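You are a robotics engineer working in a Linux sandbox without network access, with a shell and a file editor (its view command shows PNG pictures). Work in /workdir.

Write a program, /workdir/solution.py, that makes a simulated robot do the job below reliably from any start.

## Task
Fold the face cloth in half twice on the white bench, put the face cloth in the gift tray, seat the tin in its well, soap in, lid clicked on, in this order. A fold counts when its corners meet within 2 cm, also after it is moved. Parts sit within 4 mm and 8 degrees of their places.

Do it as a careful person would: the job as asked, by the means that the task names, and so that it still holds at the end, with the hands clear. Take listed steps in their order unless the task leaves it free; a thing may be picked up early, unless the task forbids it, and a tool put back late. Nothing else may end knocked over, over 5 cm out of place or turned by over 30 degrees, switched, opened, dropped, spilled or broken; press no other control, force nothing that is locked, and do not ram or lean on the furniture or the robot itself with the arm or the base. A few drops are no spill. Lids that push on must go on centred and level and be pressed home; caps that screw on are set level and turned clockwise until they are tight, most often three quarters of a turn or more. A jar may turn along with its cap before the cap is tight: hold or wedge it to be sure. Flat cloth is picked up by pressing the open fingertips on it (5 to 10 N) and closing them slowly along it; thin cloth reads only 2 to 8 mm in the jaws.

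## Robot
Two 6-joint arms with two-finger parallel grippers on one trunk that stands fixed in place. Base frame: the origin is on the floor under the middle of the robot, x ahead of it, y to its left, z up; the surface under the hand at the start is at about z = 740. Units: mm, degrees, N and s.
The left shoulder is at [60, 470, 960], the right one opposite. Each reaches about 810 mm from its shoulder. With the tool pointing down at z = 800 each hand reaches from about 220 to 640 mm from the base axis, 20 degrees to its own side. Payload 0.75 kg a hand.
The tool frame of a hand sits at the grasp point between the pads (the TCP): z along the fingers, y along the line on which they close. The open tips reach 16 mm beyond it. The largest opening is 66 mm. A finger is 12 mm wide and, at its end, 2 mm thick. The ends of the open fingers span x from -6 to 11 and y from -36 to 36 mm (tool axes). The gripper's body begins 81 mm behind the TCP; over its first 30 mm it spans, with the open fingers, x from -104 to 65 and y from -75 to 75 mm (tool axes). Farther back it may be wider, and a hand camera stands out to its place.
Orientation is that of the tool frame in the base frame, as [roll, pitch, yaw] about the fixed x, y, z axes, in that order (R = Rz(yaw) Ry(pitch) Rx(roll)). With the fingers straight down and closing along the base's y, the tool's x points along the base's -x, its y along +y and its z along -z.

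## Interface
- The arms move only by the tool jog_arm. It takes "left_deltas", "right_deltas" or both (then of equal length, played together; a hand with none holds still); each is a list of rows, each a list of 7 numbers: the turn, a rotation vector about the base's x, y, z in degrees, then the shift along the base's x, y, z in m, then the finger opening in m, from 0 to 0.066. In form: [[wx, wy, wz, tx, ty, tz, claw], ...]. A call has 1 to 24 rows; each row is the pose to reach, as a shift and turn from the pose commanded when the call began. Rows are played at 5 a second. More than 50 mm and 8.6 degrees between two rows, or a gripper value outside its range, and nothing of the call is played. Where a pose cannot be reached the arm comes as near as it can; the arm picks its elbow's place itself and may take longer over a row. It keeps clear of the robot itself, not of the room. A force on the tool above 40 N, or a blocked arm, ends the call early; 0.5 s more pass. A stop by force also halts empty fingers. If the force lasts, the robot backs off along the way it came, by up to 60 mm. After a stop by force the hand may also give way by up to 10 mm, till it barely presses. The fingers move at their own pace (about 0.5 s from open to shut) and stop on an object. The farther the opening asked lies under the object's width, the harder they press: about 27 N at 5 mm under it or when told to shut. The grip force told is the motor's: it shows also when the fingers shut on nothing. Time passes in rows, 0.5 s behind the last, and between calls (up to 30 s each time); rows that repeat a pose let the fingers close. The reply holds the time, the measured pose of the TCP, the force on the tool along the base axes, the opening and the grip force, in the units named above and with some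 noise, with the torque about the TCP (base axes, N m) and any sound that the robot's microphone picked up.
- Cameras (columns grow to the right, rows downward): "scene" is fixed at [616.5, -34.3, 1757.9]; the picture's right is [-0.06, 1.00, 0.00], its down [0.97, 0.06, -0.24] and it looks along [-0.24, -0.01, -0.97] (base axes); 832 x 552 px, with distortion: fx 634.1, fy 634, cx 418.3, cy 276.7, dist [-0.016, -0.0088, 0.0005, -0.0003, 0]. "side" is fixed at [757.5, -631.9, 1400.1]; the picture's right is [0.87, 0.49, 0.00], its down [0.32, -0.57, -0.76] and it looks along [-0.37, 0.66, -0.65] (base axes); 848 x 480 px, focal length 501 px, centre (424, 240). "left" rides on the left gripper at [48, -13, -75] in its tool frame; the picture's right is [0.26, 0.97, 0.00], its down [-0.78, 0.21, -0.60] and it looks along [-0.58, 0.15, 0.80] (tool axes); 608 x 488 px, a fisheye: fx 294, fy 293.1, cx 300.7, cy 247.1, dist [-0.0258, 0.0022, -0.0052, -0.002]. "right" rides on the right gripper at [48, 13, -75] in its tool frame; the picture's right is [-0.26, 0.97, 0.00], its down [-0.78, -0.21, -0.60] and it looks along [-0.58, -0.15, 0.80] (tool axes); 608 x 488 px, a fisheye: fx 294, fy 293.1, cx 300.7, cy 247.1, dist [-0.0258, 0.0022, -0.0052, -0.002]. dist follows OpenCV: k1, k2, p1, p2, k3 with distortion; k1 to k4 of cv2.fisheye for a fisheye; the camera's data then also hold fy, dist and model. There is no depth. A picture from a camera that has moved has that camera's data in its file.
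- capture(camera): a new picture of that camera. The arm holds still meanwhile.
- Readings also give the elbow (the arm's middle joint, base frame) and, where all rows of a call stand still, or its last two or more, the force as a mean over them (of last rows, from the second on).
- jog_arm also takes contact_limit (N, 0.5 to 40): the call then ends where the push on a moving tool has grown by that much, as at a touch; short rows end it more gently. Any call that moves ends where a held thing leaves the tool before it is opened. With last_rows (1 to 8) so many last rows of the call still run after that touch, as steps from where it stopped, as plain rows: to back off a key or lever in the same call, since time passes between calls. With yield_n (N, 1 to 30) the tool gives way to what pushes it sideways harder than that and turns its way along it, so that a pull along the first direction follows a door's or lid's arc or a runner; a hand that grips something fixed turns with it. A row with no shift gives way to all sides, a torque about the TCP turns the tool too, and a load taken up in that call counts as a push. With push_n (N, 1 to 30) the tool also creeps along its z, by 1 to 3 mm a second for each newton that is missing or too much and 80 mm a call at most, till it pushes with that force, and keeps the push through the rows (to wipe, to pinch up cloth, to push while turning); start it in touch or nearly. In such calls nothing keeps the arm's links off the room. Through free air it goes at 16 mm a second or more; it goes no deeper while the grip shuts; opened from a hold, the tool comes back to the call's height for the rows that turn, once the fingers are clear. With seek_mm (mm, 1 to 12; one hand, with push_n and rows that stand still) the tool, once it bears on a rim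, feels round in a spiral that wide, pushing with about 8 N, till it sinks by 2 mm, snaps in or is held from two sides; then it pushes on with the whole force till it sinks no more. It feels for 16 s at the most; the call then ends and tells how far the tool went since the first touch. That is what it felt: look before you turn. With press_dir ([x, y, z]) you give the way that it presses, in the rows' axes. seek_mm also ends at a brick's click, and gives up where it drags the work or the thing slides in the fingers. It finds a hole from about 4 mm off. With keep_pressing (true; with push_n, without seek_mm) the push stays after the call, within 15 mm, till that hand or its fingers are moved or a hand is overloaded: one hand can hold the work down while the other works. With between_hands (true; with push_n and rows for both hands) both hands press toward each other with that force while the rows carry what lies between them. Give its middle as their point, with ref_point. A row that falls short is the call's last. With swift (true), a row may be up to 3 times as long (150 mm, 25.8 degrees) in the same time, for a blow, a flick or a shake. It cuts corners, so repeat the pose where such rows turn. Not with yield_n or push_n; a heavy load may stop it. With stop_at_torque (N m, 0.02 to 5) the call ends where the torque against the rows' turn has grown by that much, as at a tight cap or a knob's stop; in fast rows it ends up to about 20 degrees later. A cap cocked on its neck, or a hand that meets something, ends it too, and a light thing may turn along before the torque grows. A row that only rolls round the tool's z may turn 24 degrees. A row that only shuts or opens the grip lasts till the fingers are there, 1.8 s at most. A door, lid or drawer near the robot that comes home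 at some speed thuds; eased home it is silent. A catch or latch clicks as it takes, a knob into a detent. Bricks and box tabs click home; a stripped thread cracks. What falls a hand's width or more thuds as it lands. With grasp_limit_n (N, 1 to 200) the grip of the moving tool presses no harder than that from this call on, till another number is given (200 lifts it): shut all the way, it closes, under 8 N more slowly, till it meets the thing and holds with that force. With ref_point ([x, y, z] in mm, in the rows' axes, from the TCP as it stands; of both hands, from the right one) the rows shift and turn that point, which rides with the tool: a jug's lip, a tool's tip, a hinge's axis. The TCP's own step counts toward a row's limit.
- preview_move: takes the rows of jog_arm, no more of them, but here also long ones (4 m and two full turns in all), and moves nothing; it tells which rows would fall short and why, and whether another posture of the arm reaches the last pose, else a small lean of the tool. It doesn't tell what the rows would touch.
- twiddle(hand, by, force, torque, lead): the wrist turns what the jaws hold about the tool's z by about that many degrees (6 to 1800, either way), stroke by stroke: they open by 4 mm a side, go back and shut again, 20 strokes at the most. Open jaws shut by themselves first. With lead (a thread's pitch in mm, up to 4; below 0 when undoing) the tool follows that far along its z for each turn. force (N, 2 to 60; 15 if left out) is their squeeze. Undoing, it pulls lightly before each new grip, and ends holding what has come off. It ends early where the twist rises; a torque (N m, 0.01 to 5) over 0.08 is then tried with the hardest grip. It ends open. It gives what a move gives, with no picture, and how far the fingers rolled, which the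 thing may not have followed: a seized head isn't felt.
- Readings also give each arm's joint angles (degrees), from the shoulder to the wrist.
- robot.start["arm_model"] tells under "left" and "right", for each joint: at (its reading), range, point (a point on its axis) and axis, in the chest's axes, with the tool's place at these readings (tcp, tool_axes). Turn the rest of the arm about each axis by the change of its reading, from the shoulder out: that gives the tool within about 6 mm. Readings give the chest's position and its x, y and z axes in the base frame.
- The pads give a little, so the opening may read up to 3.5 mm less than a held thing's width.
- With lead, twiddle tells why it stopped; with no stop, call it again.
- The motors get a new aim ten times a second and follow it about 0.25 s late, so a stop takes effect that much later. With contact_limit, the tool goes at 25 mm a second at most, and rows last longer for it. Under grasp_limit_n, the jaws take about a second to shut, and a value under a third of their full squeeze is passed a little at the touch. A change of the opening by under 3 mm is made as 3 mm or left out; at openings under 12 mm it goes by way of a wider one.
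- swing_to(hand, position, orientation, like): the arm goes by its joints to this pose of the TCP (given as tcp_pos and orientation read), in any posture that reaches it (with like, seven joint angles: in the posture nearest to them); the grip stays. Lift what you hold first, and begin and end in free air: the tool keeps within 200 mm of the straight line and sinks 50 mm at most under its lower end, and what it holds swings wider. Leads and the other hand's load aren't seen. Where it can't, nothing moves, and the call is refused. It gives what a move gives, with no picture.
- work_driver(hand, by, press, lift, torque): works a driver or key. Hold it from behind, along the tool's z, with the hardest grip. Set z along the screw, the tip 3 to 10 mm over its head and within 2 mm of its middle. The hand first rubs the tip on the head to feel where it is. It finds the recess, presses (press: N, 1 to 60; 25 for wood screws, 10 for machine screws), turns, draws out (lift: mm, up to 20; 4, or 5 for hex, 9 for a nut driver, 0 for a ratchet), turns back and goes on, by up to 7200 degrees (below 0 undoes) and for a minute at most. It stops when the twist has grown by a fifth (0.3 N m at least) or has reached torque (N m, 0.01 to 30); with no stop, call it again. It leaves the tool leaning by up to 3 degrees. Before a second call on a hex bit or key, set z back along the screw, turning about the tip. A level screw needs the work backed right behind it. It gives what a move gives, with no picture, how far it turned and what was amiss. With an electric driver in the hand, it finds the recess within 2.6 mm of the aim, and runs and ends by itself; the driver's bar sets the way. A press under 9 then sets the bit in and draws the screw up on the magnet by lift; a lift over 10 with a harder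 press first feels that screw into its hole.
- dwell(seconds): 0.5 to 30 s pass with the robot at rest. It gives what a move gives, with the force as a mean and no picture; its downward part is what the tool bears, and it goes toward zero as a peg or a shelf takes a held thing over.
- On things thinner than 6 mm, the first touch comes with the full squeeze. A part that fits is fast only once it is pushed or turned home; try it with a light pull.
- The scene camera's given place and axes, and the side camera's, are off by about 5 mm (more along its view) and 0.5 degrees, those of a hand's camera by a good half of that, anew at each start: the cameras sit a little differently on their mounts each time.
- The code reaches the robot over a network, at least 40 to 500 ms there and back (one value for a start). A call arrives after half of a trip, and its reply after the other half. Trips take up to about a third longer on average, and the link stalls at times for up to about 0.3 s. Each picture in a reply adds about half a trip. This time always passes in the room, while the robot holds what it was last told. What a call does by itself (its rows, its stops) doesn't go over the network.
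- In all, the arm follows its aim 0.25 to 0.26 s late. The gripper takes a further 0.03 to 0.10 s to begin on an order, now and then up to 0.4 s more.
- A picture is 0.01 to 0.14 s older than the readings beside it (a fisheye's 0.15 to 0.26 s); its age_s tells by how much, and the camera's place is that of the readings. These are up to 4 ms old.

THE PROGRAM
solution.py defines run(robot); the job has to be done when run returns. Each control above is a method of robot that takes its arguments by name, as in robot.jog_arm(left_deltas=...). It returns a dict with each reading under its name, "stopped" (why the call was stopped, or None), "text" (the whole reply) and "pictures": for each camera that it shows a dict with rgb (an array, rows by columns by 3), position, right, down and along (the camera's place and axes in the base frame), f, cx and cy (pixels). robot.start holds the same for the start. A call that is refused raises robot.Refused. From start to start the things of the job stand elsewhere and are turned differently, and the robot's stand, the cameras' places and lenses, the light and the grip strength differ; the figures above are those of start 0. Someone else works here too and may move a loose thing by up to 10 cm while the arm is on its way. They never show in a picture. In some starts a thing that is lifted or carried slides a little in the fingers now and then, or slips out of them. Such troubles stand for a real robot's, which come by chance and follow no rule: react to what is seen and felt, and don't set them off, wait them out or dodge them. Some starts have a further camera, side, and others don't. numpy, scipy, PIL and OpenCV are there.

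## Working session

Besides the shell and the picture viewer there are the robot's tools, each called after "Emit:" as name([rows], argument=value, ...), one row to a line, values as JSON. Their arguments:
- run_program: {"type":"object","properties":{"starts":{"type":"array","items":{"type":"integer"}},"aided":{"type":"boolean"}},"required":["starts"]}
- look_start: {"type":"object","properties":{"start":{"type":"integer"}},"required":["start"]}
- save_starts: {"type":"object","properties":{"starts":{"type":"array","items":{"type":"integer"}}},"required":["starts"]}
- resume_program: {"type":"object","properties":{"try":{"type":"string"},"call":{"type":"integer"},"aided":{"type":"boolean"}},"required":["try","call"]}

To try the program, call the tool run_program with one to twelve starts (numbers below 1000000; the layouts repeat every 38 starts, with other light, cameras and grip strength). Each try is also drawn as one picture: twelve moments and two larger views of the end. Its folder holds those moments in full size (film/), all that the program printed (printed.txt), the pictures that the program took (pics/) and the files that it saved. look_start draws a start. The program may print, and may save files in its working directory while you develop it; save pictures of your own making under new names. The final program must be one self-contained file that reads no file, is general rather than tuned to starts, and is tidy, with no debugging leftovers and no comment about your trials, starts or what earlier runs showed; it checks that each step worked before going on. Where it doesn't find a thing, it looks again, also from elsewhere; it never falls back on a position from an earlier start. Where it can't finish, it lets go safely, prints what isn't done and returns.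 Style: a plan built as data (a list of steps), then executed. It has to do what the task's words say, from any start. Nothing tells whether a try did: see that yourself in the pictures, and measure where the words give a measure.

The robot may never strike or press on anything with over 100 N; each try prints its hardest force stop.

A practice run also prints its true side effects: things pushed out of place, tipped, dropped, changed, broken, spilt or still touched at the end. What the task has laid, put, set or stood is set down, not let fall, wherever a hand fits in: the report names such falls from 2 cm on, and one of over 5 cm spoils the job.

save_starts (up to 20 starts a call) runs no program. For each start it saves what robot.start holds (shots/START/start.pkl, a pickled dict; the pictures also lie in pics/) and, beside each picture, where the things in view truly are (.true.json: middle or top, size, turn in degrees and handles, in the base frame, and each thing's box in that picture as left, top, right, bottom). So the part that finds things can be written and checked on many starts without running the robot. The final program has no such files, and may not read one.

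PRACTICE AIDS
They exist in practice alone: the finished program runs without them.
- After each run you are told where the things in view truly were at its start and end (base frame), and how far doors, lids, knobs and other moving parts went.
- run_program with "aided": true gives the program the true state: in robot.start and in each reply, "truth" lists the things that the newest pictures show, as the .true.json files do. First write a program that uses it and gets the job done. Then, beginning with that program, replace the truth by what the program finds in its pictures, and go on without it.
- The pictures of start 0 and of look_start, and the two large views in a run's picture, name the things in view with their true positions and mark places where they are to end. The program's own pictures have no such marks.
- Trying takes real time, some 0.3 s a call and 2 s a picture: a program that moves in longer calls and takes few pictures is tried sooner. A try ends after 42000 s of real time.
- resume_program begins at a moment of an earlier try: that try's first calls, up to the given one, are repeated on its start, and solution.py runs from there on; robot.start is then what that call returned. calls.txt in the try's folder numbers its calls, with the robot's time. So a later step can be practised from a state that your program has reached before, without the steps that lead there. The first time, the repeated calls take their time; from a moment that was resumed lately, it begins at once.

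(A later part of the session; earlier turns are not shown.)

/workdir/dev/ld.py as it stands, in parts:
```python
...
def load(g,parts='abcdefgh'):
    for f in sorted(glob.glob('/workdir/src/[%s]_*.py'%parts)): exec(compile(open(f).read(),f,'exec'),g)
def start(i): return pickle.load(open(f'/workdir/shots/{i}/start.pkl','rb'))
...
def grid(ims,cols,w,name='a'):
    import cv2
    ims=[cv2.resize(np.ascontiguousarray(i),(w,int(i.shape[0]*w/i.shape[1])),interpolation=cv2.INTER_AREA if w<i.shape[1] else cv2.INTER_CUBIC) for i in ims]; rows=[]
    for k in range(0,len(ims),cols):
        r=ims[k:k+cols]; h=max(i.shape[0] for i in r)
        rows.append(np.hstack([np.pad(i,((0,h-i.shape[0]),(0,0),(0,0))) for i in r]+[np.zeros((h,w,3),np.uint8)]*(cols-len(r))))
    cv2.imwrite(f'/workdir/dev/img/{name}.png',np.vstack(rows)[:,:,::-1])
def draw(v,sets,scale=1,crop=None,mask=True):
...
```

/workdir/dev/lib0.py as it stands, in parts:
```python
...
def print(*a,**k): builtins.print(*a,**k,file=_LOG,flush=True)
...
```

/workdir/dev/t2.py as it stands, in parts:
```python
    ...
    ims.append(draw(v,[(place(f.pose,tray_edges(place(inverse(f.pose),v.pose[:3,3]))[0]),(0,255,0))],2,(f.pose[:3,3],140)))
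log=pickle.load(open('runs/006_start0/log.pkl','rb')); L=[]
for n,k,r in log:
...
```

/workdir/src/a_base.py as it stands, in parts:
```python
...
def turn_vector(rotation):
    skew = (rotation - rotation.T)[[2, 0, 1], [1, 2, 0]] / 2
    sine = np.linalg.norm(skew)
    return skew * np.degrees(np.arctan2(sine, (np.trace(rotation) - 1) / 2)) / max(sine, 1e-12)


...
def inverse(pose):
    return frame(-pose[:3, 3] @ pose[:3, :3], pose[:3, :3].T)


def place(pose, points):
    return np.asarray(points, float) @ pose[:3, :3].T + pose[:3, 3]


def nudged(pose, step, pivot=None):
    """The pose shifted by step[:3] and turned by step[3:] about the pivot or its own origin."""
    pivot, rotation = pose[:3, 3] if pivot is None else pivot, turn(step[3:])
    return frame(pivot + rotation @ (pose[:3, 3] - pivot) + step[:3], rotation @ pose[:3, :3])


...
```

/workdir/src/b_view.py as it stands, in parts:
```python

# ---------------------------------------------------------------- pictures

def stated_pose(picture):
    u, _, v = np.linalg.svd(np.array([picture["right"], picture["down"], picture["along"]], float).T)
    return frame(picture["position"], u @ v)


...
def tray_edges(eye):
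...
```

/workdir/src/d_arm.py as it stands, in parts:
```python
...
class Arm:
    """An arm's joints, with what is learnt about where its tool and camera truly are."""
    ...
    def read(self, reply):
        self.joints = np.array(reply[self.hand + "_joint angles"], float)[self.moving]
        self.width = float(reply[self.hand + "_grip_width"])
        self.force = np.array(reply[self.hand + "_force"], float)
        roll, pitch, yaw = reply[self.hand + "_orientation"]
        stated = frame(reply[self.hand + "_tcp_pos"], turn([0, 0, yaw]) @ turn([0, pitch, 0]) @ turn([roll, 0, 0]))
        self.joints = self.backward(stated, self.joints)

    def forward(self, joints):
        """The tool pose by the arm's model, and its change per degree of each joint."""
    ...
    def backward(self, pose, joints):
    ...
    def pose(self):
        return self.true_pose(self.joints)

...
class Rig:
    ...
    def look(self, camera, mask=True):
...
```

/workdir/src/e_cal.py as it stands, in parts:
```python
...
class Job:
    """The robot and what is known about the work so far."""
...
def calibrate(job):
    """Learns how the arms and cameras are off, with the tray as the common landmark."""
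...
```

Emit:
run_program(starts=[0,3,5,8,9,14,21,31,36,37], aided=true)

```text
start 0: the program ran to its end; ended at 70 s after 51 calls; force stops 0; side effects: none; picture: runs/007_start0/film.png
truly, at the start (base frame, mm): face cloth middle [528.0, -172.0, 743.0], its own corners [[333.0, -66.0, 743.0], [420.0, -355.0, 743.0], [712.0, -274.0, 743.0], [626.0, 15.0, 743.0]], 100% lying open; white bench top [680.0, 190.0, 740.0], turned -90.0 degrees; gift tray top [572.0, 247.0, 745.0], turned -95.0 degrees; gift tray middle [569.0, 210.0, 754.0], turned -95.0 degrees; soap tin middle [330.0, 313.0, 760.0], turned -129.0 degrees; round soap middle [366.0, 205.0, 758.0], turned 90.0 degrees; soap tin lid middle [318.0, 130.0, 752.0], turned -172.0 degrees; tin board middle [366.0, 205.0, 743.0], turned -90.0 degrees; folded yellow t-shirt middle [504.0, 556.0, 775.0], turned -89.0 degrees
truly, at the end (base frame, mm): face cloth middle [528.0, -172.0, 743.0], its own corners [[333.0, -66.0, 743.0], [420.0, -355.0, 743.0], [712.0, -274.0, 743.0], [626.0, 15.0, 743.0]], 100% lying open; white bench top [680.0, 190.0, 740.0], turned -90.0 degrees; gift tray top [572.0, 247.0, 745.0], turned -95.0 degrees; gift tray middle [569.0, 210.0, 754.0], turned -95.0 degrees; soap tin middle [330.0, 313.0, 760.0], turned -129.0 degrees; round soap middle [366.0, 205.0, 758.0], turned 90.0 degrees; soap tin lid middle [318.0, 130.0, 752.0], turned -172.0 degrees; folded yellow t-shirt middle [504.0, 556.0, 775.0], turned -89.0 degrees; folded yellow t-shirt middle [521.0, 561.0, 755.0], turned -91.0 degrees; shirt board middle [510.0, 560.0, 743.0], turned -90.0 degrees; tin board middle [366.0, 205.0, 743.0], turned -90.0 degrees
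tray [-5.   4.8] 0.1 t 30.0
left [-0.7 -0.1  0.1  1.1  1.8 -0.3] [-0.1  2.1  0.6] [-0.4  3.7  4.8 -0.2 -0.2  0. ]
right [-0.3  0.   0.2  1.3  1.2 -5.1] [-0.8 -1.5  2.4] [-0.   0.9  1.1 -0.1 -0.1  0.3]

start 3: the program ran to its end; ended at 82 s after 51 calls; force stops 0; side effects: none; picture: runs/007_start3/film.png
truly, at the start (base frame, mm): face cloth middle [547.0, -192.0, 743.0], its own corners [[358.0, -76.0, 743.0], [430.0, -370.0, 743.0], [726.0, -303.0, 743.0], [654.0, -10.0, 743.0]], 100% lying open; white bench top [680.0, 190.0, 740.0], turned -90.0 degrees; gift tray top [585.0, 233.0, 745.0], turned -105.0 degrees; gift tray middle [575.0, 197.0, 754.0], turned -105.0 degrees; soap tin middle [311.0, 336.0, 758.0], turned 29.0 degrees; round soap middle [366.0, 205.0, 758.0], turned 90.0 degrees; soap tin lid middle [332.0, 109.0, 752.0], turned -157.0 degrees; tin board middle [366.0, 205.0, 743.0], turned -90.0 degrees; folded yellow t-shirt middle [503.0, 556.0, 775.0], turned -89.0 degrees; folded yellow t-shirt middle [520.0, 561.0, 755.0], turned -91.0 degrees; shirt board middle [510.0, 560.0, 743.0], turned -90.0 degrees
truly, at the end (base frame, mm): face cloth middle [547.0, -192.0, 743.0], its own corners [[358.0, -76.0, 743.0], [430.0, -370.0, 743.0], [726.0, -303.0, 743.0], [654.0, -10.0, 743.0]], 100% lying open; white bench top [680.0, 190.0, 740.0], turned -90.0 degrees; gift tray top [585.0, 233.0, 745.0], turned -105.0 degrees; gift tray middle [575.0, 197.0, 754.0], turned -105.0 degrees; soap tin middle [311.0, 336.0, 758.0], turned 29.0 degrees; round soap middle [366.0, 205.0, 758.0], turned 90.0 degrees; soap tin lid middle [332.0, 109.0, 752.0], turned -157.0 degrees; folded yellow t-shirt middle [503.0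, 556.0, 775.0], turned -89.0 degrees; folded yellow t-shirt middle [520.0, 561.0, 755.0], turned -91.0 degrees; shirt board middle [510.0, 560.0, 743.0], turned -90.0 degrees; tin board middle [366.0, 205.0, 743.0], turned -90.0 degrees
tray [1.8 2. ] 0.5 t 33.7
left [-0.4 -0.   0.   1.5 -0.5  1.7] [-1.7  3.3  2.1] [-1.7  0.8  2.8  0.   0.   0. ]
right [-1.2 -0.2  0.1  4.5  0.1  2.6] [ 1.3 -3.8  3. ] [ 3.3 -1.   0.3 -0.   0.2  0.2]

start 5: the program ran to its end; ended at 65 s after 51 calls; force stops 0; side effects: none; picture: runs/007_start5/film.png
truly, at the start (base frame, mm): face cloth middle [569.0, -114.0, 743.0], its own corners [[411.0, 41.0, 743.0], [414.0, -261.0, 743.0], [718.0, -263.0, 743.0], [714.0, 39.0, 743.0]], 100% lying open; white bench top [730.0, 290.0, 740.0], turned -90.0 degrees; gift tray top [622.0, 327.0, 745.0], turned -88.0 degrees; gift tray middle [623.0, 290.0, 754.0], turned -88.0 degrees; soap tin middle [409.0, 383.0, 760.0], turned 87.0 degrees; round soap middle [404.0, 293.0, 758.0], turned 87.0 degrees; soap tin lid middle [399.0, 203.0, 752.0], turned 87.0 degrees; tin board middle [404.0, 293.0, 743.0], turned -93.0 degrees
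truly, at the end (base frame, mm): face cloth middle [569.0, -114.0, 743.0], its own corners [[411.0, 41.0, 743.0], [414.0, -261.0, 743.0], [718.0, -263.0, 743.0], [714.0, 39.0, 743.0]], 100% lying open; white bench top [730.0, 290.0, 740.0], turned -90.0 degrees; gift tray top [622.0, 327.0, 745.0], turned -88.0 degrees; gift tray middle [623.0, 290.0, 754.0], turned -88.0 degrees; soap tin middle [409.0, 383.0, 760.0], turned 87.0 degrees; round soap middle [404.0, 293.0, 758.0], turned 87.0 degrees; soap tin lid middle [399.0, 203.0, 752.0], turned 87.0 degrees; tin board middle [404.0, 293.0, 743.0], turned -93.0 degrees; folded yellow t-shirt middle [553.0, 656.0, 775.0], turned -89.0 degrees; folded yellow t-shirt middle [570.0, 661.0, 755.0], turned -91.0 degrees; shirt board middle [560.0, 660.0, 743.0], turned -90.0 degrees
tray [ 5.2 -1.7] -0.6 t 27.9
left [-0.2 -0.  -0.   0.8 -1.  -0.8] [0.6 0.4 1.1] [ 0.  -1.5 -3.8 -0.3  0.1  0.2]
right [ 0.2  0.1  0.1 -1.2 -0.3  0.3] [-1.9 -1.2  2.3] [-0.  -0.5 -1.6 -0.3 -0.   0.3]

start 8: the program ran to its end; ended at 69 s after 51 calls; force stops 0; side effects: none; picture: runs/007_start8/film.png
truly, at the start (base frame, mm): face cloth middle [515.0, -216.0, 743.0], its own corners [[352.0, -65.0, 743.0], [365.0, -367.0, 743.0], [668.0, -361.0, 743.0], [656.0, -59.0, 743.0]], 100% lying open; white bench top [680.0, 190.0, 740.0], turned -90.0 degrees; gift tray top [564.0, 229.0, 745.0], turned -83.0 degrees; gift tray middle [569.0, 191.0, 754.0], turned -83.0 degrees; soap tin middle [286.0, 289.0, 756.0], turned -81.0 degrees; round soap middle [351.0, 195.0, 758.0], turned 90.0 degrees; soap tin lid middle [317.0, 109.0, 752.0], turned -119.0 degrees; tin board middle [351.0, 195.0, 743.0],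 turned -90.0 degrees
truly, at the end (base frame, mm): face cloth middle [515.0, -216.0, 743.0], its own corners [[352.0, -65.0, 743.0], [365.0, -367.0, 743.0], [668.0, -361.0, 743.0], [656.0, -59.0, 743.0]], 100% lying open; white bench top [680.0, 190.0, 740.0], turned -90.0 degrees; gift tray top [564.0, 229.0, 745.0], turned -83.0 degrees; gift tray middle [569.0, 191.0, 754.0], turned -83.0 degrees; soap tin middle [286.0, 289.0, 756.0], turned -81.0 degrees; round soap middle [351.0, 195.0, 758.0], turned 90.0 degrees; soap tin lid middle [317.0, 109.0, 752.0], turned -119.0 degrees; folded yellow t-shirt middle [504.0, 556.0, 775.0], turned -89.0 degrees; folded yellow t-shirt middle [521.0, 561.0, 755.0], turned -91.0 degrees; shirt board middle [510.0, 560.0, 743.0], turned -90.0 degrees; tin board middle [351.0, 195.0, 743.0], turned -90.0 degrees
tray [-0.3  1.3] -0.6 t 29.6
left [-0.1 -0.1 -0.1  0.3  0.3  3.4] [-0.5  0.7  0.5] [-1.2  2.5 -3.4  0.2  0.  -0.1]
right [-1.  -0.2 -0.1  3.5  1.3 -0.6] [ 1.7 -2.1  2.4] [ 2.6 -1.3  1.3  0.2  0.1  0.1]

start 9: the program ran to its end; ended at 30 s after 16 calls; force stops 0; side effects: none; picture: runs/007_start9/film.png
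truly, at the start (base frame, mm): face cloth middle [456.0, -69.0, 743.0], its own corners [[299.0, 87.0, 743.0], [300.0, -215.0, 743.0], [604.0, -219.0, 743.0], [602.0, 83.0, 743.0]], 100% lying open; white bench top [630.0, 290.0, 740.0], turned -90.0 degrees; gift tray top [520.0, 356.0, 745.0], turned -91.0 degrees; gift tray middle [519.0, 318.0, 754.0], turned -91.0 degrees; soap tin middle [289.0, 445.0, 759.0], turned -29.0 degrees; round soap middle [316.0, 305.0, 758.0], turned 90.0 degrees; soap tin lid middle [274.0, 185.0, 751.0], turned -123.0 degrees; tin board middle [316.0, 305.0, 743.0], turned -90.0 degrees; folded yellow t-shirt middle [453.0, 656.0, 775.0], turned -89.0 degrees; folded yellow t-shirt middle [470.0, 661.0, 755.0], turned -91.0 degrees; shirt board middle [460.0, 660.0, 743.0], turned -90.0 degrees
truly, at the end (base frame, mm): face cloth middle [456.0, -69.0, 743.0], its own corners [[299.0, 87.0, 743.0], [300.0, -215.0, 743.0], [604.0, -219.0, 743.0], [602.0, 83.0, 743.0]], 100% lying open; white bench top [630.0, 290.0, 740.0], turned -90.0 degrees; gift tray top [520.0, 356.0, 745.0], turned -91.0 degrees; gift tray middle [519.0, 318.0, 754.0], turned -91.0 degrees; soap tin middle [289.0, 445.0, 759.0], turned -29.0 degrees; round soap middle [316.0, 305.0, 758.0], turned 90.0 degrees; soap tin lid middle [274.0, 185.0, 751.0], turned -123.0 degrees; tin board middle [316.0, 305.0, 743.0], turned -90.0 degrees; folded yellow t-shirt middle [453.0, 656.0, 775.0], turned -89.0 degrees; folded yellow t-shirt middle [470.0, 661.0, 755.0], turned -91.0 degrees; shirt board middle [460.0, 660.0, 743.0], turned -90.0 degrees
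Traceback (most recent call last):
  File "solution.py", line 655, in run
    try: experiment(job)
         ~~~~~~~~~~^^^^^
  File "solution.py", line 663, in experiment
    rig=job.rig; calibrate(job); T=SPY.truth; t=T['gift tray']
                 ~~~~~~~~~^^^^^
  File "solution.py", line 618, in calibrate
    raise Trouble("the views of the tray do not agree")
<run_path>.Trouble: the views of the tray do not agree

start 14: the program ran to its end; ended at 77 s after 51 calls; force stops 0; side effects: none; picture: runs/007_start14/film.png
truly, at the start (base frame, mm): face cloth middle [570.0, -78.0, 743.0], its own corners [[424.0, 89.0, 743.0], [404.0, -212.0, 743.0], [707.0, -238.0, 743.0], [727.0, 63.0, 743.0]], 100% lying open; white bench top [730.0, 290.0, 740.0], turned -90.0 degrees; gift tray top [619.0, 330.0, 745.0], turned -83.0 degrees; gift tray middle [623.0, 292.0, 754.0], turned -83.0 degrees; soap tin middle [375.0, 446.0, 759.0], turned -20.0 degrees; round soap middle [416.0, 305.0, 758.0], turned 90.0 degrees; soap tin lid middle [383.0, 217.0, 752.0], turned -54.0 degrees; tin board middle [416.0, 305.0, 743.0], turned -90.0 degrees; folded yellow t-shirt middle [554.0, 656.0, 775.0], turned -89.0 degrees; folded yellow t-shirt middle [571.0, 661.0, 755.0], turned -91.0 degrees; shirt board middle [560.0, 660.0, 743.0], turned -90.0 degrees
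truly, at the end (base frame, mm): face cloth middle [570.0, -78.0, 743.0], its own corners [[424.0, 89.0, 743.0], [404.0, -212.0, 743.0], [707.0, -238.0, 743.0], [727.0, 63.0, 743.0]], 100% lying open; white bench top [730.0, 290.0, 740.0], turned -90.0 degrees; gift tray top [619.0, 330.0, 745.0], turned -83.0 degrees; gift tray middle [623.0, 292.0, 754.0], turned -83.0 degrees; soap tin middle [375.0, 446.0, 759.0], turned -20.0 degrees; round soap middle [416.0, 305.0, 758.0], turned 90.0 degrees; soap tin lid middle [383.0, 217.0, 752.0], turned -54.0 degrees; tin board middle [416.0, 305.0, 743.0], turned -90.0 degrees; folded yellow t-shirt middle [554.0, 656.0, 775.0], turned -89.0 degrees; folded yellow t-shirt middle [571.0, 661.0, 755.0], turned -91.0 degrees; shirt board middle [560.0, 660.0, 743.0], turned -90.0 degrees
tray [-1.7  6.1] -0.3 t 31.7
left [ 0.  -0.2  0.1 -1.7  0.3  0.2] [-2.2  0.3  0.8] [-1.9 -1.   1.7 -0.1 -0.2  0.3]
right [-0.6 -0.1 -0.1  2.5  1.6 -2.8] [ 1.4 -0.1  3.2] [-0.5  2.6  1.9 -0.3 -0.2  0.2]

start 21: the program ran to its end; ended at 69 s after 51 calls; force stops 0; side effects: none; picture: runs/007_start21/film.png
truly, at the start (base frame, mm): face cloth middle [504.0, -21.0, 743.0], its own corners [[371.0, 157.0, 743.0], [328.0, -142.0, 743.0], [628.0, -191.0, 743.0], [671.0, 108.0, 743.0]], 100% lying open; white bench top [680.0, 340.0, 740.0], turned -90.0 degrees; gift tray top [582.0, 378.0, 745.0], turned -105.0 degrees; gift tray middle [573.0, 342.0, 754.0], turned -105.0 degrees; soap tin middle [313.0, 427.0, 759.0], turned -143.0 degrees; round soap middle [361.0, 349.0, 758.0], turned 91.0 degrees; soap tin lid middle [306.0, 267.0, 751.0], turned -110.0 degrees; tin board middle [361.0, 349.0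, 743.0], turned -89.0 degrees
truly, at the end (base frame, mm): face cloth middle [504.0, -21.0, 743.0], its own corners [[371.0, 157.0, 743.0], [328.0, -142.0, 743.0], [628.0, -191.0, 743.0], [671.0, 108.0, 743.0]], 100% lying open; white bench top [680.0, 340.0, 740.0], turned -90.0 degrees; gift tray top [582.0, 378.0, 745.0], turned -105.0 degrees; gift tray middle [573.0, 342.0, 754.0], turned -105.0 degrees; soap tin middle [313.0, 427.0, 759.0], turned -143.0 degrees; round soap middle [361.0, 349.0, 758.0], turned 91.0 degrees; soap tin lid middle [306.0, 267.0, 751.0], turned -110.0 degrees; tin board middle [361.0, 349.0, 743.0], turned -89.0 degrees; folded yellow t-shirt middle [503.0, 706.0, 775.0], turned -89.0 degrees; folded yellow t-shirt middle [520.0, 711.0, 755.0], turned -91.0 degrees; shirt board middle [510.0, 710.0, 743.0], turned -90.0 degrees
tray [ 6.7 -1.2] -0.2 t 29.2
left [ 0.1 -0.1  0.2  0.2 -3.4  1.9] [-3.9  1.   2.8] [ 1.6 -1.7 -0.5 -0.1 -0.1 -0.1]
right [-0.8 -0.  -0.2  0.9  1.1 -4.5] [ 1.6 -1.7  0.6] [ 1.3  0.4  1.6 -0.1  0.  -0. ]

start 31: the program ran to its end; ended at 34 s after 16 calls; force stops 0; side effects: none; picture: runs/007_start31/film.png
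truly, at the start (base frame, mm): face cloth middle [434.0, -138.0, 743.0], its own corners [[293.0, 33.0, 743.0], [265.0, -268.0, 743.0], [566.0, -302.0, 743.0], [594.0, -1.0, 743.0]], 100% lying open; white bench top [630.0, 240.0, 740.0], turned -90.0 degrees; gift tray top [518.0, 281.0, 745.0], turned -93.0 degrees; gift tray middle [516.0, 243.0, 754.0], turned -93.0 degrees; soap tin middle [284.0, 339.0, 760.0], turned 95.0 degrees; round soap middle [307.0, 265.0, 758.0], turned 86.0 degrees; soap tin lid middle [301.0, 175.0, 752.0], turned 86.0 degrees; tin board middle [307.0, 265.0, 743.0], turned -94.0 degrees; folded yellow t-shirt middle [453.0, 606.0, 775.0], turned -89.0 degrees; folded yellow t-shirt middle [470.0, 611.0, 755.0], turned -91.0 degrees; shirt board middle [460.0, 610.0, 743.0], turned -90.0 degrees
truly, at the end (base frame, mm): face cloth middle [434.0, -138.0, 743.0], its own corners [[293.0, 33.0, 743.0], [265.0, -268.0, 743.0], [566.0, -302.0, 743.0], [594.0, -1.0, 743.0]], 100% lying open; white bench top [630.0, 240.0, 740.0], turned -90.0 degrees; gift tray top [518.0, 281.0, 745.0], turned -93.0 degrees; gift tray middle [516.0, 243.0, 754.0], turned -93.0 degrees; soap tin middle [284.0, 339.0, 760.0], turned 95.0 degrees; round soap middle [307.0, 265.0, 758.0], turned 86.0 degrees; soap tin lid middle [301.0, 175.0, 752.0], turned 86.0 degrees; folded yellow t-shirt middle [453.0, 606.0, 775.0], turned -89.0 degrees; folded yellow t-shirt middle [470.0, 611.0, 755.0], turned -91.0 degrees; shirt board middle [460.0, 610.0, 743.0], turned -90.0 degrees; tin board middle [307.0, 265.0, 743.0], turned -94.0 degrees
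Traceback (most recent call last):
  File "solution.py", line 655, in run
    try: experiment(job)
         ~~~~~~~~~~^^^^^
  File "solution.py", line 663, in experiment
    rig=job.rig; calibrate(job); T=SPY.truth; t=T['gift tray']
                 ~~~~~~~~~^^^^^
  File "solution.py", line 618, in calibrate
    raise Trouble("the views of the tray do not agree")
<run_path>.Trouble: the views of the tray do not agree

start 36: the program ran to its end; ended at 72 s after 51 calls; force stops 0; side effects: none; picture: runs/007_start36/film.png
truly, at the start (base frame, mm): face cloth middle [533.0, -148.0, 743.0], its own corners [[358.0, -12.0, 743.0], [397.0, -311.0, 743.0], [698.0, -278.0, 743.0], [659.0, 21.0, 743.0]], 100% lying open; white bench top [680.0, 190.0, 740.0], turned -90.0 degrees; gift tray top [558.0, 258.0, 745.0], turned -88.0 degrees; gift tray middle [560.0, 221.0, 754.0], turned -88.0 degrees; soap tin middle [294.0, 304.0, 757.0], turned 112.0 degrees; round soap middle [356.0, 215.0, 758.0], turned 92.0 degrees; soap tin lid middle [308.0, 87.0, 750.0], turned 37.0 degrees; folded yellow t-shirt middle [503.0, 556.0, 775.0], turned -89.0 degrees; folded yellow t-shirt middle [520.0, 561.0, 755.0], turned -91.0 degrees; tin board middle [356.0, 215.0, 743.0], turned -88.0 degrees; shirt board middle [510.0, 560.0, 743.0], turned -90.0 degrees
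truly, at the end (base frame, mm): face cloth middle [533.0, -148.0, 743.0], its own corners [[358.0, -12.0, 743.0], [397.0, -311.0, 743.0], [698.0, -278.0, 743.0], [659.0, 21.0, 743.0]], 100% lying open; white bench top [680.0, 190.0, 740.0], turned -90.0 degrees; gift tray top [558.0, 258.0, 745.0], turned -88.0 degrees; gift tray middle [560.0, 221.0, 754.0], turned -88.0 degrees; soap tin middle [294.0, 304.0, 757.0], turned 112.0 degrees; round soap middle [356.0, 215.0, 758.0], turned 92.0 degrees; soap tin lid middle [308.0, 87.0, 750.0], turned 37.0 degrees; folded yellow t-shirt middle [503.0, 556.0, 775.0], turned -89.0 degrees; folded yellow t-shirt middle [520.0, 561.0, 755.0], turned -91.0 degrees; shirt board middle [510.0, 560.0, 743.0], turned -90.0 degrees; tin board middle [356.0, 215.0, 743.0], turned -88.0 degrees
tray [ 5.  -0.5] -0.0 t 30.8
left [-0.2 -0.1 -0.1  0.5 -0.9  4. ] [-0.1 -0.   1.5] [-0.9 -1.8  4.  -0.1  0.1 -0.2]
right [-0.5  0.1  0.1  0.8 -0.2  1.6] [ 0.3 -0.6  2. ] [ 1.7  0.8  6.2 -0.1  0.   0.2]

start 37: the program ran to its end; ended at 84 s after 51 calls; force stops 0; side effects: none; picture: runs/007_start37/film.png
truly, at the start (base frame, mm): face cloth middle [532.0, -252.0, 743.0], its own corners [[369.0, -102.0, 743.0], [382.0, -403.0, 743.0], [686.0, -396.0, 743.0], [672.0, -95.0, 743.0]], 100% lying open; white bench top [680.0, 140.0, 740.0], turned -90.0 degrees; gift tray top [575.0, 181.0, 745.0], turned -97.0 degrees; gift tray middle [571.0, 144.0, 754.0], turned -97.0 degrees; soap tin middle [346.0, 227.0, 760.0], turned 19.0 degrees; round soap middle [366.0, 155.0, 758.0], turned 90.0 degrees; soap tin lid middle [333.0, 16.0, 750.0], turned 111.0 degrees; tin board middle [366.0, 155.0, 743.0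], turned -90.0 degrees
truly, at the end (base frame, mm): face cloth middle [532.0, -252.0, 743.0], its own corners [[369.0, -102.0, 743.0], [382.0, -403.0, 743.0], [686.0, -396.0, 743.0], [672.0, -95.0, 743.0]], 100% lying open; white bench top [680.0, 140.0, 740.0], turned -90.0 degrees; gift tray top [575.0, 181.0, 745.0], turned -97.0 degrees; gift tray middle [571.0, 144.0, 754.0], turned -97.0 degrees; soap tin middle [346.0, 227.0, 760.0], turned 19.0 degrees; round soap middle [357.0, 126.0, 758.0], turned 91.0 degrees; soap tin lid middle [333.0, 16.0, 750.0], turned 111.0 degrees; folded yellow t-shirt middle [504.0, 506.0, 775.0], turned -89.0 degrees; folded yellow t-shirt middle [521.0, 511.0, 755.0], turned -91.0 degrees; shirt board middle [510.0, 510.0, 743.0], turned -90.0 degrees; tin board middle [366.0, 155.0, 743.0], turned -90.0 degrees
tray [4.5 0.9] 1.0 t 33.7
left [-1.  -0.1 -0.3  2.5  1.4  2.8] [4.3 0.7 0.8] [ 2.7  3.  -4.3  0.1  0.1  0.1]
right [ 0.2 -0.1  0.1  0.2 -2.4 -2.6] [-3.3 -1.9  2.7] [ 2.6  1.4  1.5 -0.3  0.4  0.4]
```

```bash
cd /workdir; cat >> dev/ld.py <<'EOF'
class Replay:
    class Refused(Exception): pass
    def __init__(s,run):
        import cv2,re
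        s.dir='/workdir/runs/'+run; s.d=pickle.load(open(s.dir+'/log.pkl','rb')); s.log=s.d['log']; s.n=0
        s.start=s.d.get('start') or start(int(re.search(r'start(\d+)',run).group(1)))
        for c,p in s.start['pictures'].items():
            if 'rgb' not in p: p['rgb']=s.rgb(0,c)
    def rgb(s,n,c):
        import cv2
        return cv2.imread(f'{s.dir}/pics/{n:03d}_{c}.png')[:,:,::-1].copy()
    def reply(s,n):
        r=dict(s.log[n-1][2]); r['pictures']={c:{**p,'rgb':s.rgb(n,c)} for c,p in r.get('pictures',{}).items()}; return r
    def __getattr__(s,name):
        def call(**k):
            s.n+=1; assert s.log[s.n-1][0]==name,(s.n,name,s.log[s.n-1][0]); return s.reply(s.n)
        return call
    def truth(s,n):
        out={}
        for r in [s.start]+[e[2] for e in s.log[:n]]:
            tr=r.get('truth')
            if isinstance(tr,dict): tr=tr['things']
            for t in tr or []:
                if 'centre' in t or t['name']=='white bench': out[t['name']]=t
        return out
    def captures(s,cam=None): return [i+1 for i,e in enumerate(s.log) if e[0]=='capture' and cam in (None,e[1]['camera'])]
    def view(s,G,n):
        """calibrated view of call n, and the rig at that time"""
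        rig=G['Rig'](s); rig.fixed=s.d['fixed']
        for h,a in rig.arms.items(): a.offsets,a.shift,a.mount=s.d['cal'][h]
        for e in s.log[:n][::-1]:
            if 'time' in e[2]:
                for a in rig.arms.values(): a.read(e[2])
                break
        s.n=n-1; return rig.look(s.log[n-1][1]['camera']),rig
EOF
cat > dev/t3.py <<'EOF'
from ld import *
load(globals())
ims=[]
_ft=find_tray
def find_tray(v,*a):
    f=_ft(v,*a); print(f and (f.pose[:3,3].round(),turn_vector(f.pose[:3,:3]).round(1),round(f.support,2),round(f.seen,2)))
    ims.append(draw(v,[(place(f.pose,np.vstack([e.points for e in tray_edges(place(inverse(f.pose),v.pose[:3,3]))])),(0,255,0))] if f else [])); return f
for run in sys.argv[1:]:
    try: calibrate(Job(Replay(run)))
    except Trouble as e: print(e)
grid(ims[:8],4,420)
EOF
python3 dev/t3.py 007_start9 007_start31; sed -n 16,60p runs/007_start0/out.txt | cut -c1-150 | grep -v jog_arm
```

```text
(array([519., 318., 729.]), array([  0.2,   0.1, -91.6]), np.float64(0.87), np.float64(1.0))
17 capture scene
soap tin [[-2.   2.8 -3.3  0.5  0.6  0.3]
 [ 1.6 -1.4  3.3 -0.5 -0.7  0.3]
 [-0.5  1.4  0.   0.5  0.2 -0.5]
 [-2.6  1.6 -2.2  0.2  0.3  0. ]]
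22 capture left
soap tin [[-4.2  1.9 -1.2  0.   0.8 -0.1]
 [ 1.6  1.1 -0.4  0.1 -0.2  0.1]
 [-0.1 -2.6  4.  -0.6 -0.3  0.1]
 [ 0.1  0.8 -1.   0.2 -0.1 -0. ]]
27 capture left
round soap [[-0.6  2.6 -2.9  0.8  0.  -0.3]
 [ 1.   0.1  2.2  0.1 -0.3  0.1]
 [ 0.   0.3 -3.8  0.2  0.3  0.1]
 [-0.4  2.  -0.2  0.5  0.1 -0.1]]
33 capture left
round soap [[-2.2 -0.  -3.1  0.2  0.5  0. ]
 [ 1.5  0.   1.2 -0.4 -0.4 -0.3]
 [ 0.9  0.6 -2.   0.4  0.4 -0.4]
 [-0.1  1.2  1.   0.   0.   0.1]]
38 capture left
soap tin lid [[-1.4 -0.7 -3.4  0.6  0.  -0.2][ WARN:0@0.646] global loadsave.cpp:275 findDecoder imread_('/workdir/runs/007_start9/pics/006_left.png'): can't open/read file: check file path/integrity
Traceback (most recent call last):
  File "/workdir/dev/t3.py", line 9, in <module>
    try: calibrate(Job(Replay(run)))
         ~~~~~~~~~^^^^^^^^^^^^^^^^^^
  File "/workdir/src/e_cal.py", line 75, in calibrate
    sightings[hand] = sight_tray(job, hand, azimuth_of(guess[:3, 0]))
                      ~~~~~~~~~~^^^^^^^^^^^^^^^^^^^^^^^^^^^^^^^^^^^^^
  File "/workdir/src/e_cal.py", line 44, in sight_tray
    view = rig.look(hand, mask=False)
  File "/workdir/src/d_arm.py", line 170, in look
    picture = self.robot.capture(camera=camera)["pictures"][camera]
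              ~~~~~~~~~~~~~~~~~~^^^^^^^^^^^^^^^
  File "/workdir/dev/ld.py", line 45, in call
    s.n+=1; assert s.log[s.n-1][0]==name,(s.n,name,s.log[s.n-1][0]); return s.reply(s.n)
                                                                            ~~~~~~~^^^^^
  File "/workdir/dev/ld.py", line 42, in reply
    r=dict(s.log[n-1][2]); r['pictures']={c:{**p,'rgb':s.rgb(n,c)} for c,p in r.get('pictures',{}).items()}; return r
                                                       ~~~~~^^^^^
  File "/workdir/dev/ld.py", line 40, in rgb
    return cv2.imread(f'{s.dir}/pics/{n:03d}_{c}.png')[:,:,::-1].copy()
           ~~~~~~~~~~~~~~~~~~~~~~~~~~~~~~~~~~~~~~~~~~~^^^^^^^^^^
TypeError: 'NoneType' object is not subscriptable
```

View /workdir/dev/img/a.png

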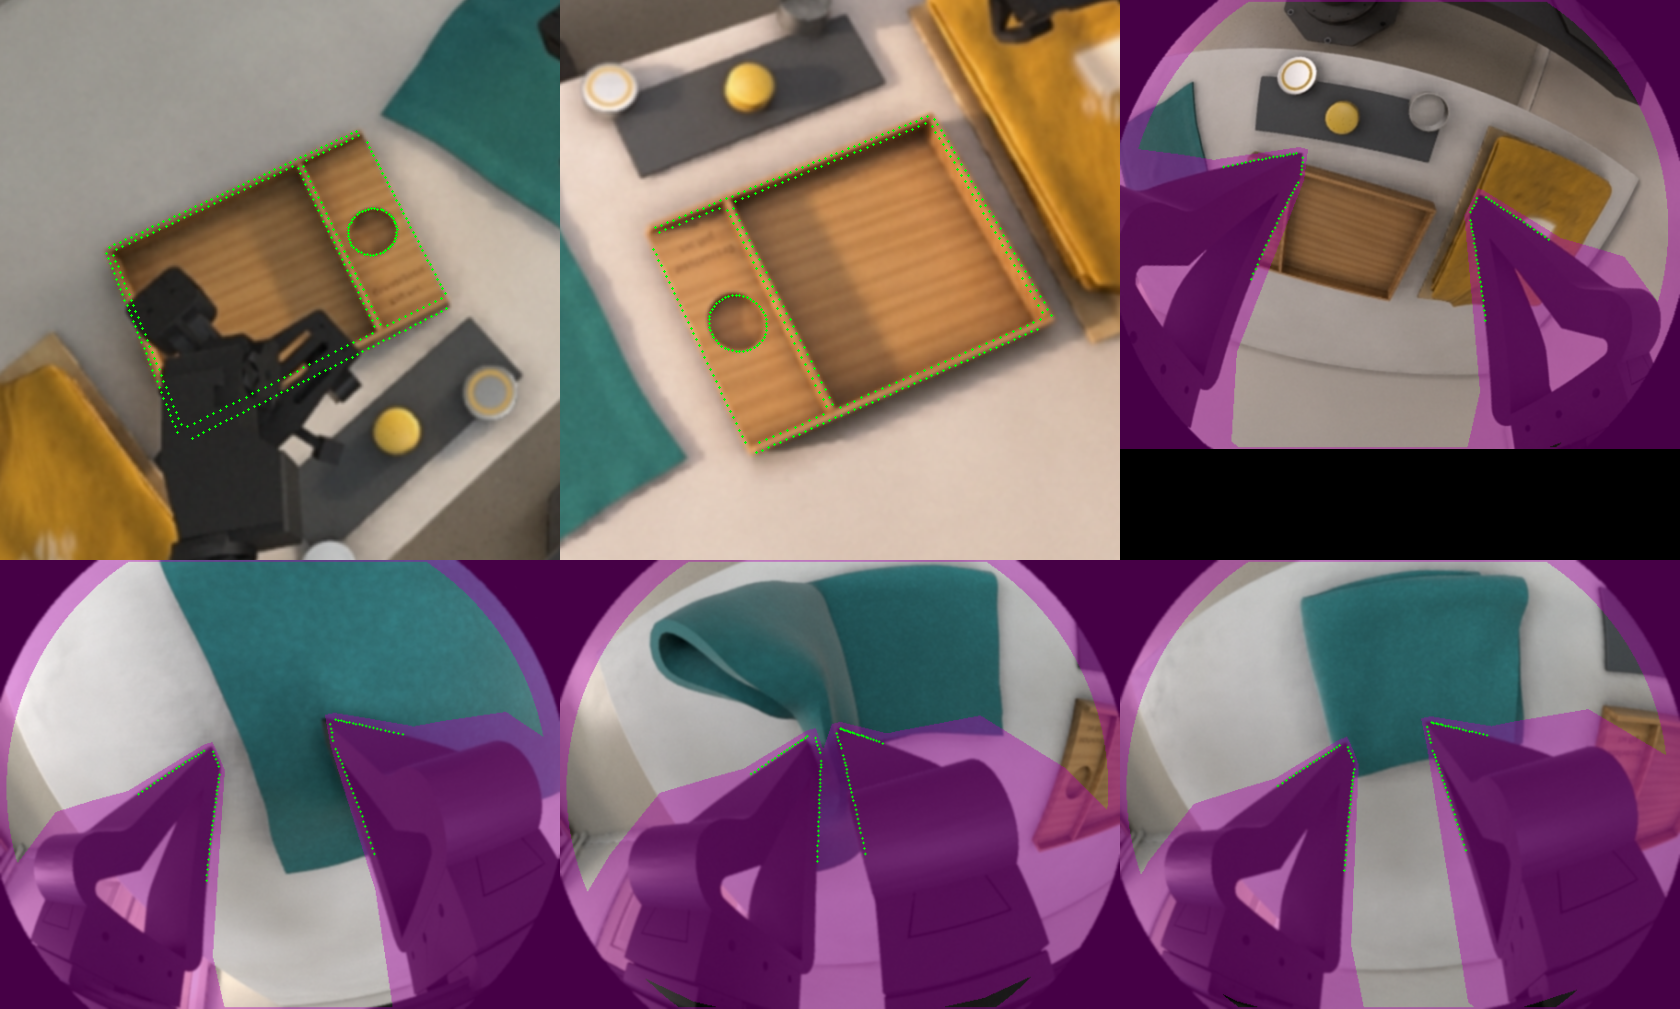

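```bash
cd /workdir; ls runs/007_start9/pics | grep png | tr '\n' ' '; cat runs/007_start9/calls.txt | cut -c1-100 | head -20; ls runs/007_start0/pics | grep png | tr '\n' ' '; grep capture runs/007_start0/out.txt | tr '\n' ';'
```

```text
000_left.png 000_right.png 000_scene.png 000_side.png 002_scene.png 004_left.png 007_left.png 009_left.png 013_right.png 016_right.png 018_right.png 1 3.3 s jog_arm
2 3.5 s capture
3 6.2 s jog_arm
4 6.5 s capture
5 8.8 s jog_arm
6 9.0 s capture
7 12.1 s jog_arm
8 12.3 s capture
9 15.6 s jog_arm
10 19.7 s jog_arm
11 19.9 s capture
12 22.0 s jog_arm
13 22.2 s capture
14 25.2 s jog_arm
15 25.4 s capture
16 30.2 s jog_arm
000_left.png 000_right.png 000_scene.png 000_side.png 002_scene.png 004_left.png 007_left.png 009_left.png 013_right.png 016_right.png 018_right.png 021_scene.png 027_left.png 033_left.png 040_left.png 046_left.png 053_left.png 059_left.png 2 capture scene;4 capture left;6 capture left;8 capture left;11 capture right;13 capture right;15 capture right;17 capture scene;22 capture left;27 capture left;33 capture left;38 capture left;44 capture left;49 capture left;
```

```bash
cd /workdir; python3 - <<'EOF'
s=open('dev/ld.py').read()
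s=s.replace("""        return cv2.imread(f'{s.dir}/pics/{n:03d}_{c}.png')[:,:,::-1].copy()
""","""        fs=[f for f in sorted(glob.glob(s.dir+'/pics/*.png')) if '/000_' not in f]
        f=fs[s.captures().index(n)] if n else f'{s.dir}/pics/000_{c}.png'; assert c in f.split('/')[-1]
        return cv2.imread(f)[:,:,::-1].copy()
""")
open('dev/ld.py','w').write(s)
EOF
python3 dev/t3.py 007_start9 007_start31
cat > dev/t4.py <<'EOF'
from ld import *
load(globals())
R=Replay(sys.argv[1]); a=Arm('left',R.start); cmd=a.forward(a.joints)[0]; qc=a.joints.copy()
for i,(n,k,r) in enumerate(R.log):
    if n=='capture' and k['camera']=='left' and i>16:
        print('   creep',a.backward(stated_pose(r['pictures']['left'])@inverse(a.stated_mount),a.joints)-a.joints)
    if 'left_deltas' not in k: continue
    d=np.array(k['left_deltas'][-1]); cmd=nudged(cmd,np.r_[d[3:6]*1000,d[:3]]); q0=a.joints; a.read(r); q=a.backward(cmd,a.joints)
    if 16<i<40: print(i+1,len(k['left_deltas']),'dcmd',q-qc,'dq',a.joints-q0,'cmd-q',q-a.joints)
    qc=q
EOF
python3 dev/t4.py 007_start0
```

```text
(array([519., 318., 729.]), array([  0.2,   0.1, -91.6]), np.float64(0.87), np.float64(1.0))
(array([524., 312., 745.]), array([  2.8,  -1.5, -95.8]), np.float64(0.98), np.float64(0.77))
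(array([519., 299., 743.]), array([  1.3,  -0.4, -96.8]), np.float64(0.92), np.float64(0.87))
(array([525., 315., 742.]), array([  2.6,  -1.8, -95.5]), np.float64(0.97), np.float64(0.83))
(array([514., 320., 727.]), array([ -0.6,  -4.9, -87.9]), np.float64(0.85), np.float64(0.97))
(array([503., 318., 724.]), array([  0.2,  -3.7, -87. ]), np.float64(0.91), np.float64(1.0))
(array([553., 320., 741.]), array([ -3.1,  -0.6, -86.9]), np.float64(0.66), np.float64(0.97))
the views of the tray do not agree
(array([519., 242., 735.]), array([  0.2,  -0.1, -92.7]), np.float64(0.92), np.float64(1.0))
(array([516., 241., 738.]), array([ -0.8,  -0.2, -93. ]), np.float64(0.92), np.float64(0.81))
(array([516., 242., 736.]), array([ -0.6,  -0. , -93.1]), np.float64(0.84), np.float64(0.92))
(array([515., 240., 739.]), array([ -1.1,  -0.2, -93.2]), np.float64(0.93), np.float64(0.84))
(array([517., 253., 746.]), array([  2.3,  -0.5, -92.4]), np.float64(0.76), np.float64(0.82))
(array([529., 257., 739.]), array([  1.3,   2.3, -91.3]), np.float64(0.57), np.float64(0.89))
(array([511., 256., 744.]), array([  1.3,  -0. , -91.3]), np.float64(0.87), np.float64(0.87))
the views of the tray do not agree
18 7 dcmd [ 33.01  11.32  13.22  -1.39 -29.9    2.81] dq [ 32.36   9.95  13.69  -0.91 -29.82   2.11] cmd-q [ 0.61  0.78  0.28 -1.31 -0.48  1.52]
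19 2 dcmd [ 0.18 -1.81 -1.49  0.57 -0.13 -0.64] dq [ 0.25 -0.98 -0.34  0.24 -0.37  0.07] cmd-q [ 0.54 -0.05 -0.87 -0.98 -0.24  0.81]
20 2 dcmd [-0.56  1.8   0.57 -0.47  0.8  -0.39] dq [-0.08  0.61 -0.02 -0.42  0.7  -0.57] cmd-q [ 0.06  1.14 -0.27 -1.03 -0.14  0.99]
21 2 dcmd [ 0.16 -0.35  0.86  0.5  -0.79  0.69] dq [ 0.01  0.    0.55  0.34 -0.54  0.27] cmd-q [ 0.21  0.79  0.04 -0.88 -0.39  1.41]
   creep [-0.03 -0.04  0.12  0.03 -0.04 -0.02]
23 6 dcmd [ -6.61  10.03   8.87  37.14 -28.39 -66.06] dq [ -6.69   9.65   8.7   37.34 -26.97 -66.01] cmd-q [ 0.28  1.17  0.21 -1.07 -1.81  1.36]
24 2 dcmd [ 0.55  0.16 -1.5  -0.69 -0.54  0.74] dq [ 0.03  0.3  -0.56 -0.23 -0.79  0.22] cmd-q [ 0.8   1.04 -0.73 -1.53 -1.56  1.88]
25 2 dcmd [ 0.22 -1.8   0.97  0.66  0.79  0.08] dq [ 0.45 -0.9   0.1   0.6   0.59  0.08] cmd-q [ 0.57  0.14  0.14 -1.47 -1.35  1.89]
26 2 dcmd [-0.56  1.8  -0.4  -0.68 -0.79  0.14] dq [-0.29  0.91  0.06 -0.47 -0.6  -0.19] cmd-q [ 0.31  1.03 -0.32 -1.68 -1.53  2.21]
   creep [-0.07  0.15 -0.01 -0.13 -0.02  0.11]
28 2 dcmd [  0.62 -13.31  -3.51 -16.55  13.64  17.88] dq [  0.03 -12.24  -3.35 -16.26  13.44  17.74] cmd-q [ 0.9  -0.04 -0.49 -1.98 -1.34  2.36]
29 5 dcmd [ 16.88  18.54 -26.18 -20.88  21.11  47.45] dq [ 17.11  17.52 -25.18 -21.63  19.43  48.16] cmd-q [ 0.67  0.98 -1.49 -1.22  0.35  1.65]
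30 2 dcmd [-0.55 -1.78 -0.29  0.69 -0.01 -0.64] dq [-0.02 -0.48 -0.44  0.36  0.22  0.14] cmd-q [ 0.14 -0.32 -1.33 -0.88  0.11  0.87]
31 2 dcmd [-0.03  1.76  1.51  0.37 -0.78 -0.32] dq [-0.08  0.84  0.1   0.41 -0.35 -0.35] cmd-q [ 0.19  0.61  0.07 -0.92 -0.32  0.9 ]
32 2 dcmd [ 0.56 -1.78  0.05 -0.59  0.79  0.27] dq [-0.01 -0.62  0.11 -0.36  0.52  0.03] cmd-q [ 0.75 -0.55  0.02 -1.15 -0.05  1.14]
   creep [-0.05 -0.01  0.06  0.   -0.02 -0.06]
34 5 dcmd [ -3.24   7.7   10.    15.96 -30.65 -30.26] dq [ -2.57   6.48   9.83  16.99 -29.66 -31.43] cmd-q [ 0.08  0.67  0.19 -2.18 -1.04  2.31]
35 2 dcmd [-0.16 -1.76 -0.62 -0.61 -0.1  -0.02] dq [-0.39 -0.57  0.09  0.84 -0.5  -1.56] cmd-q [ 0.32 -0.52 -0.52 -3.64 -0.64  3.85]
36 2 dcmd [ 0.55  1.78 -0.89 -0.92  0.85  1.42] dq [ 0.02  0.66 -0.63 -1.03  1.06  0.96] cmd-q [ 0.85  0.6  -0.77 -3.53 -0.85  4.32]
37 2 dcmd [ 0.24 -1.78  1.49 -0.22 -0.8   0.81] dq [ 0.1  -0.74  0.63 -0.15 -0.47  0.73] cmd-q [ 0.99 -0.45  0.09 -3.6  -1.18  4.4 ]
   creep [-0.08  0.01  0.06 -0.05 -0.03 -0.06]
39 2 dcmd [ 0.19 -8.52 -3.99 -4.31 11.4   4.85] dq [ 0.58 -8.3  -2.75 -5.78 10.19  6.77] cmd-q [ 0.6  -0.66 -1.15 -2.13  0.03  2.48]
40 4 dcmd [ 14.42   8.55 -12.76 -10.06  20.54  23.83] dq [ 14.58   7.19 -12.37 -11.04  19.97  24.95] cmd-q [ 0.45  0.7  -1.54 -1.15  0.6   1.36]
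   creep [-0.07  0.03 -0.01 -0.05  0.07  0.01]
   creep [-0.09  0.02  0.09  0.11 -0.05 -0.21]
```

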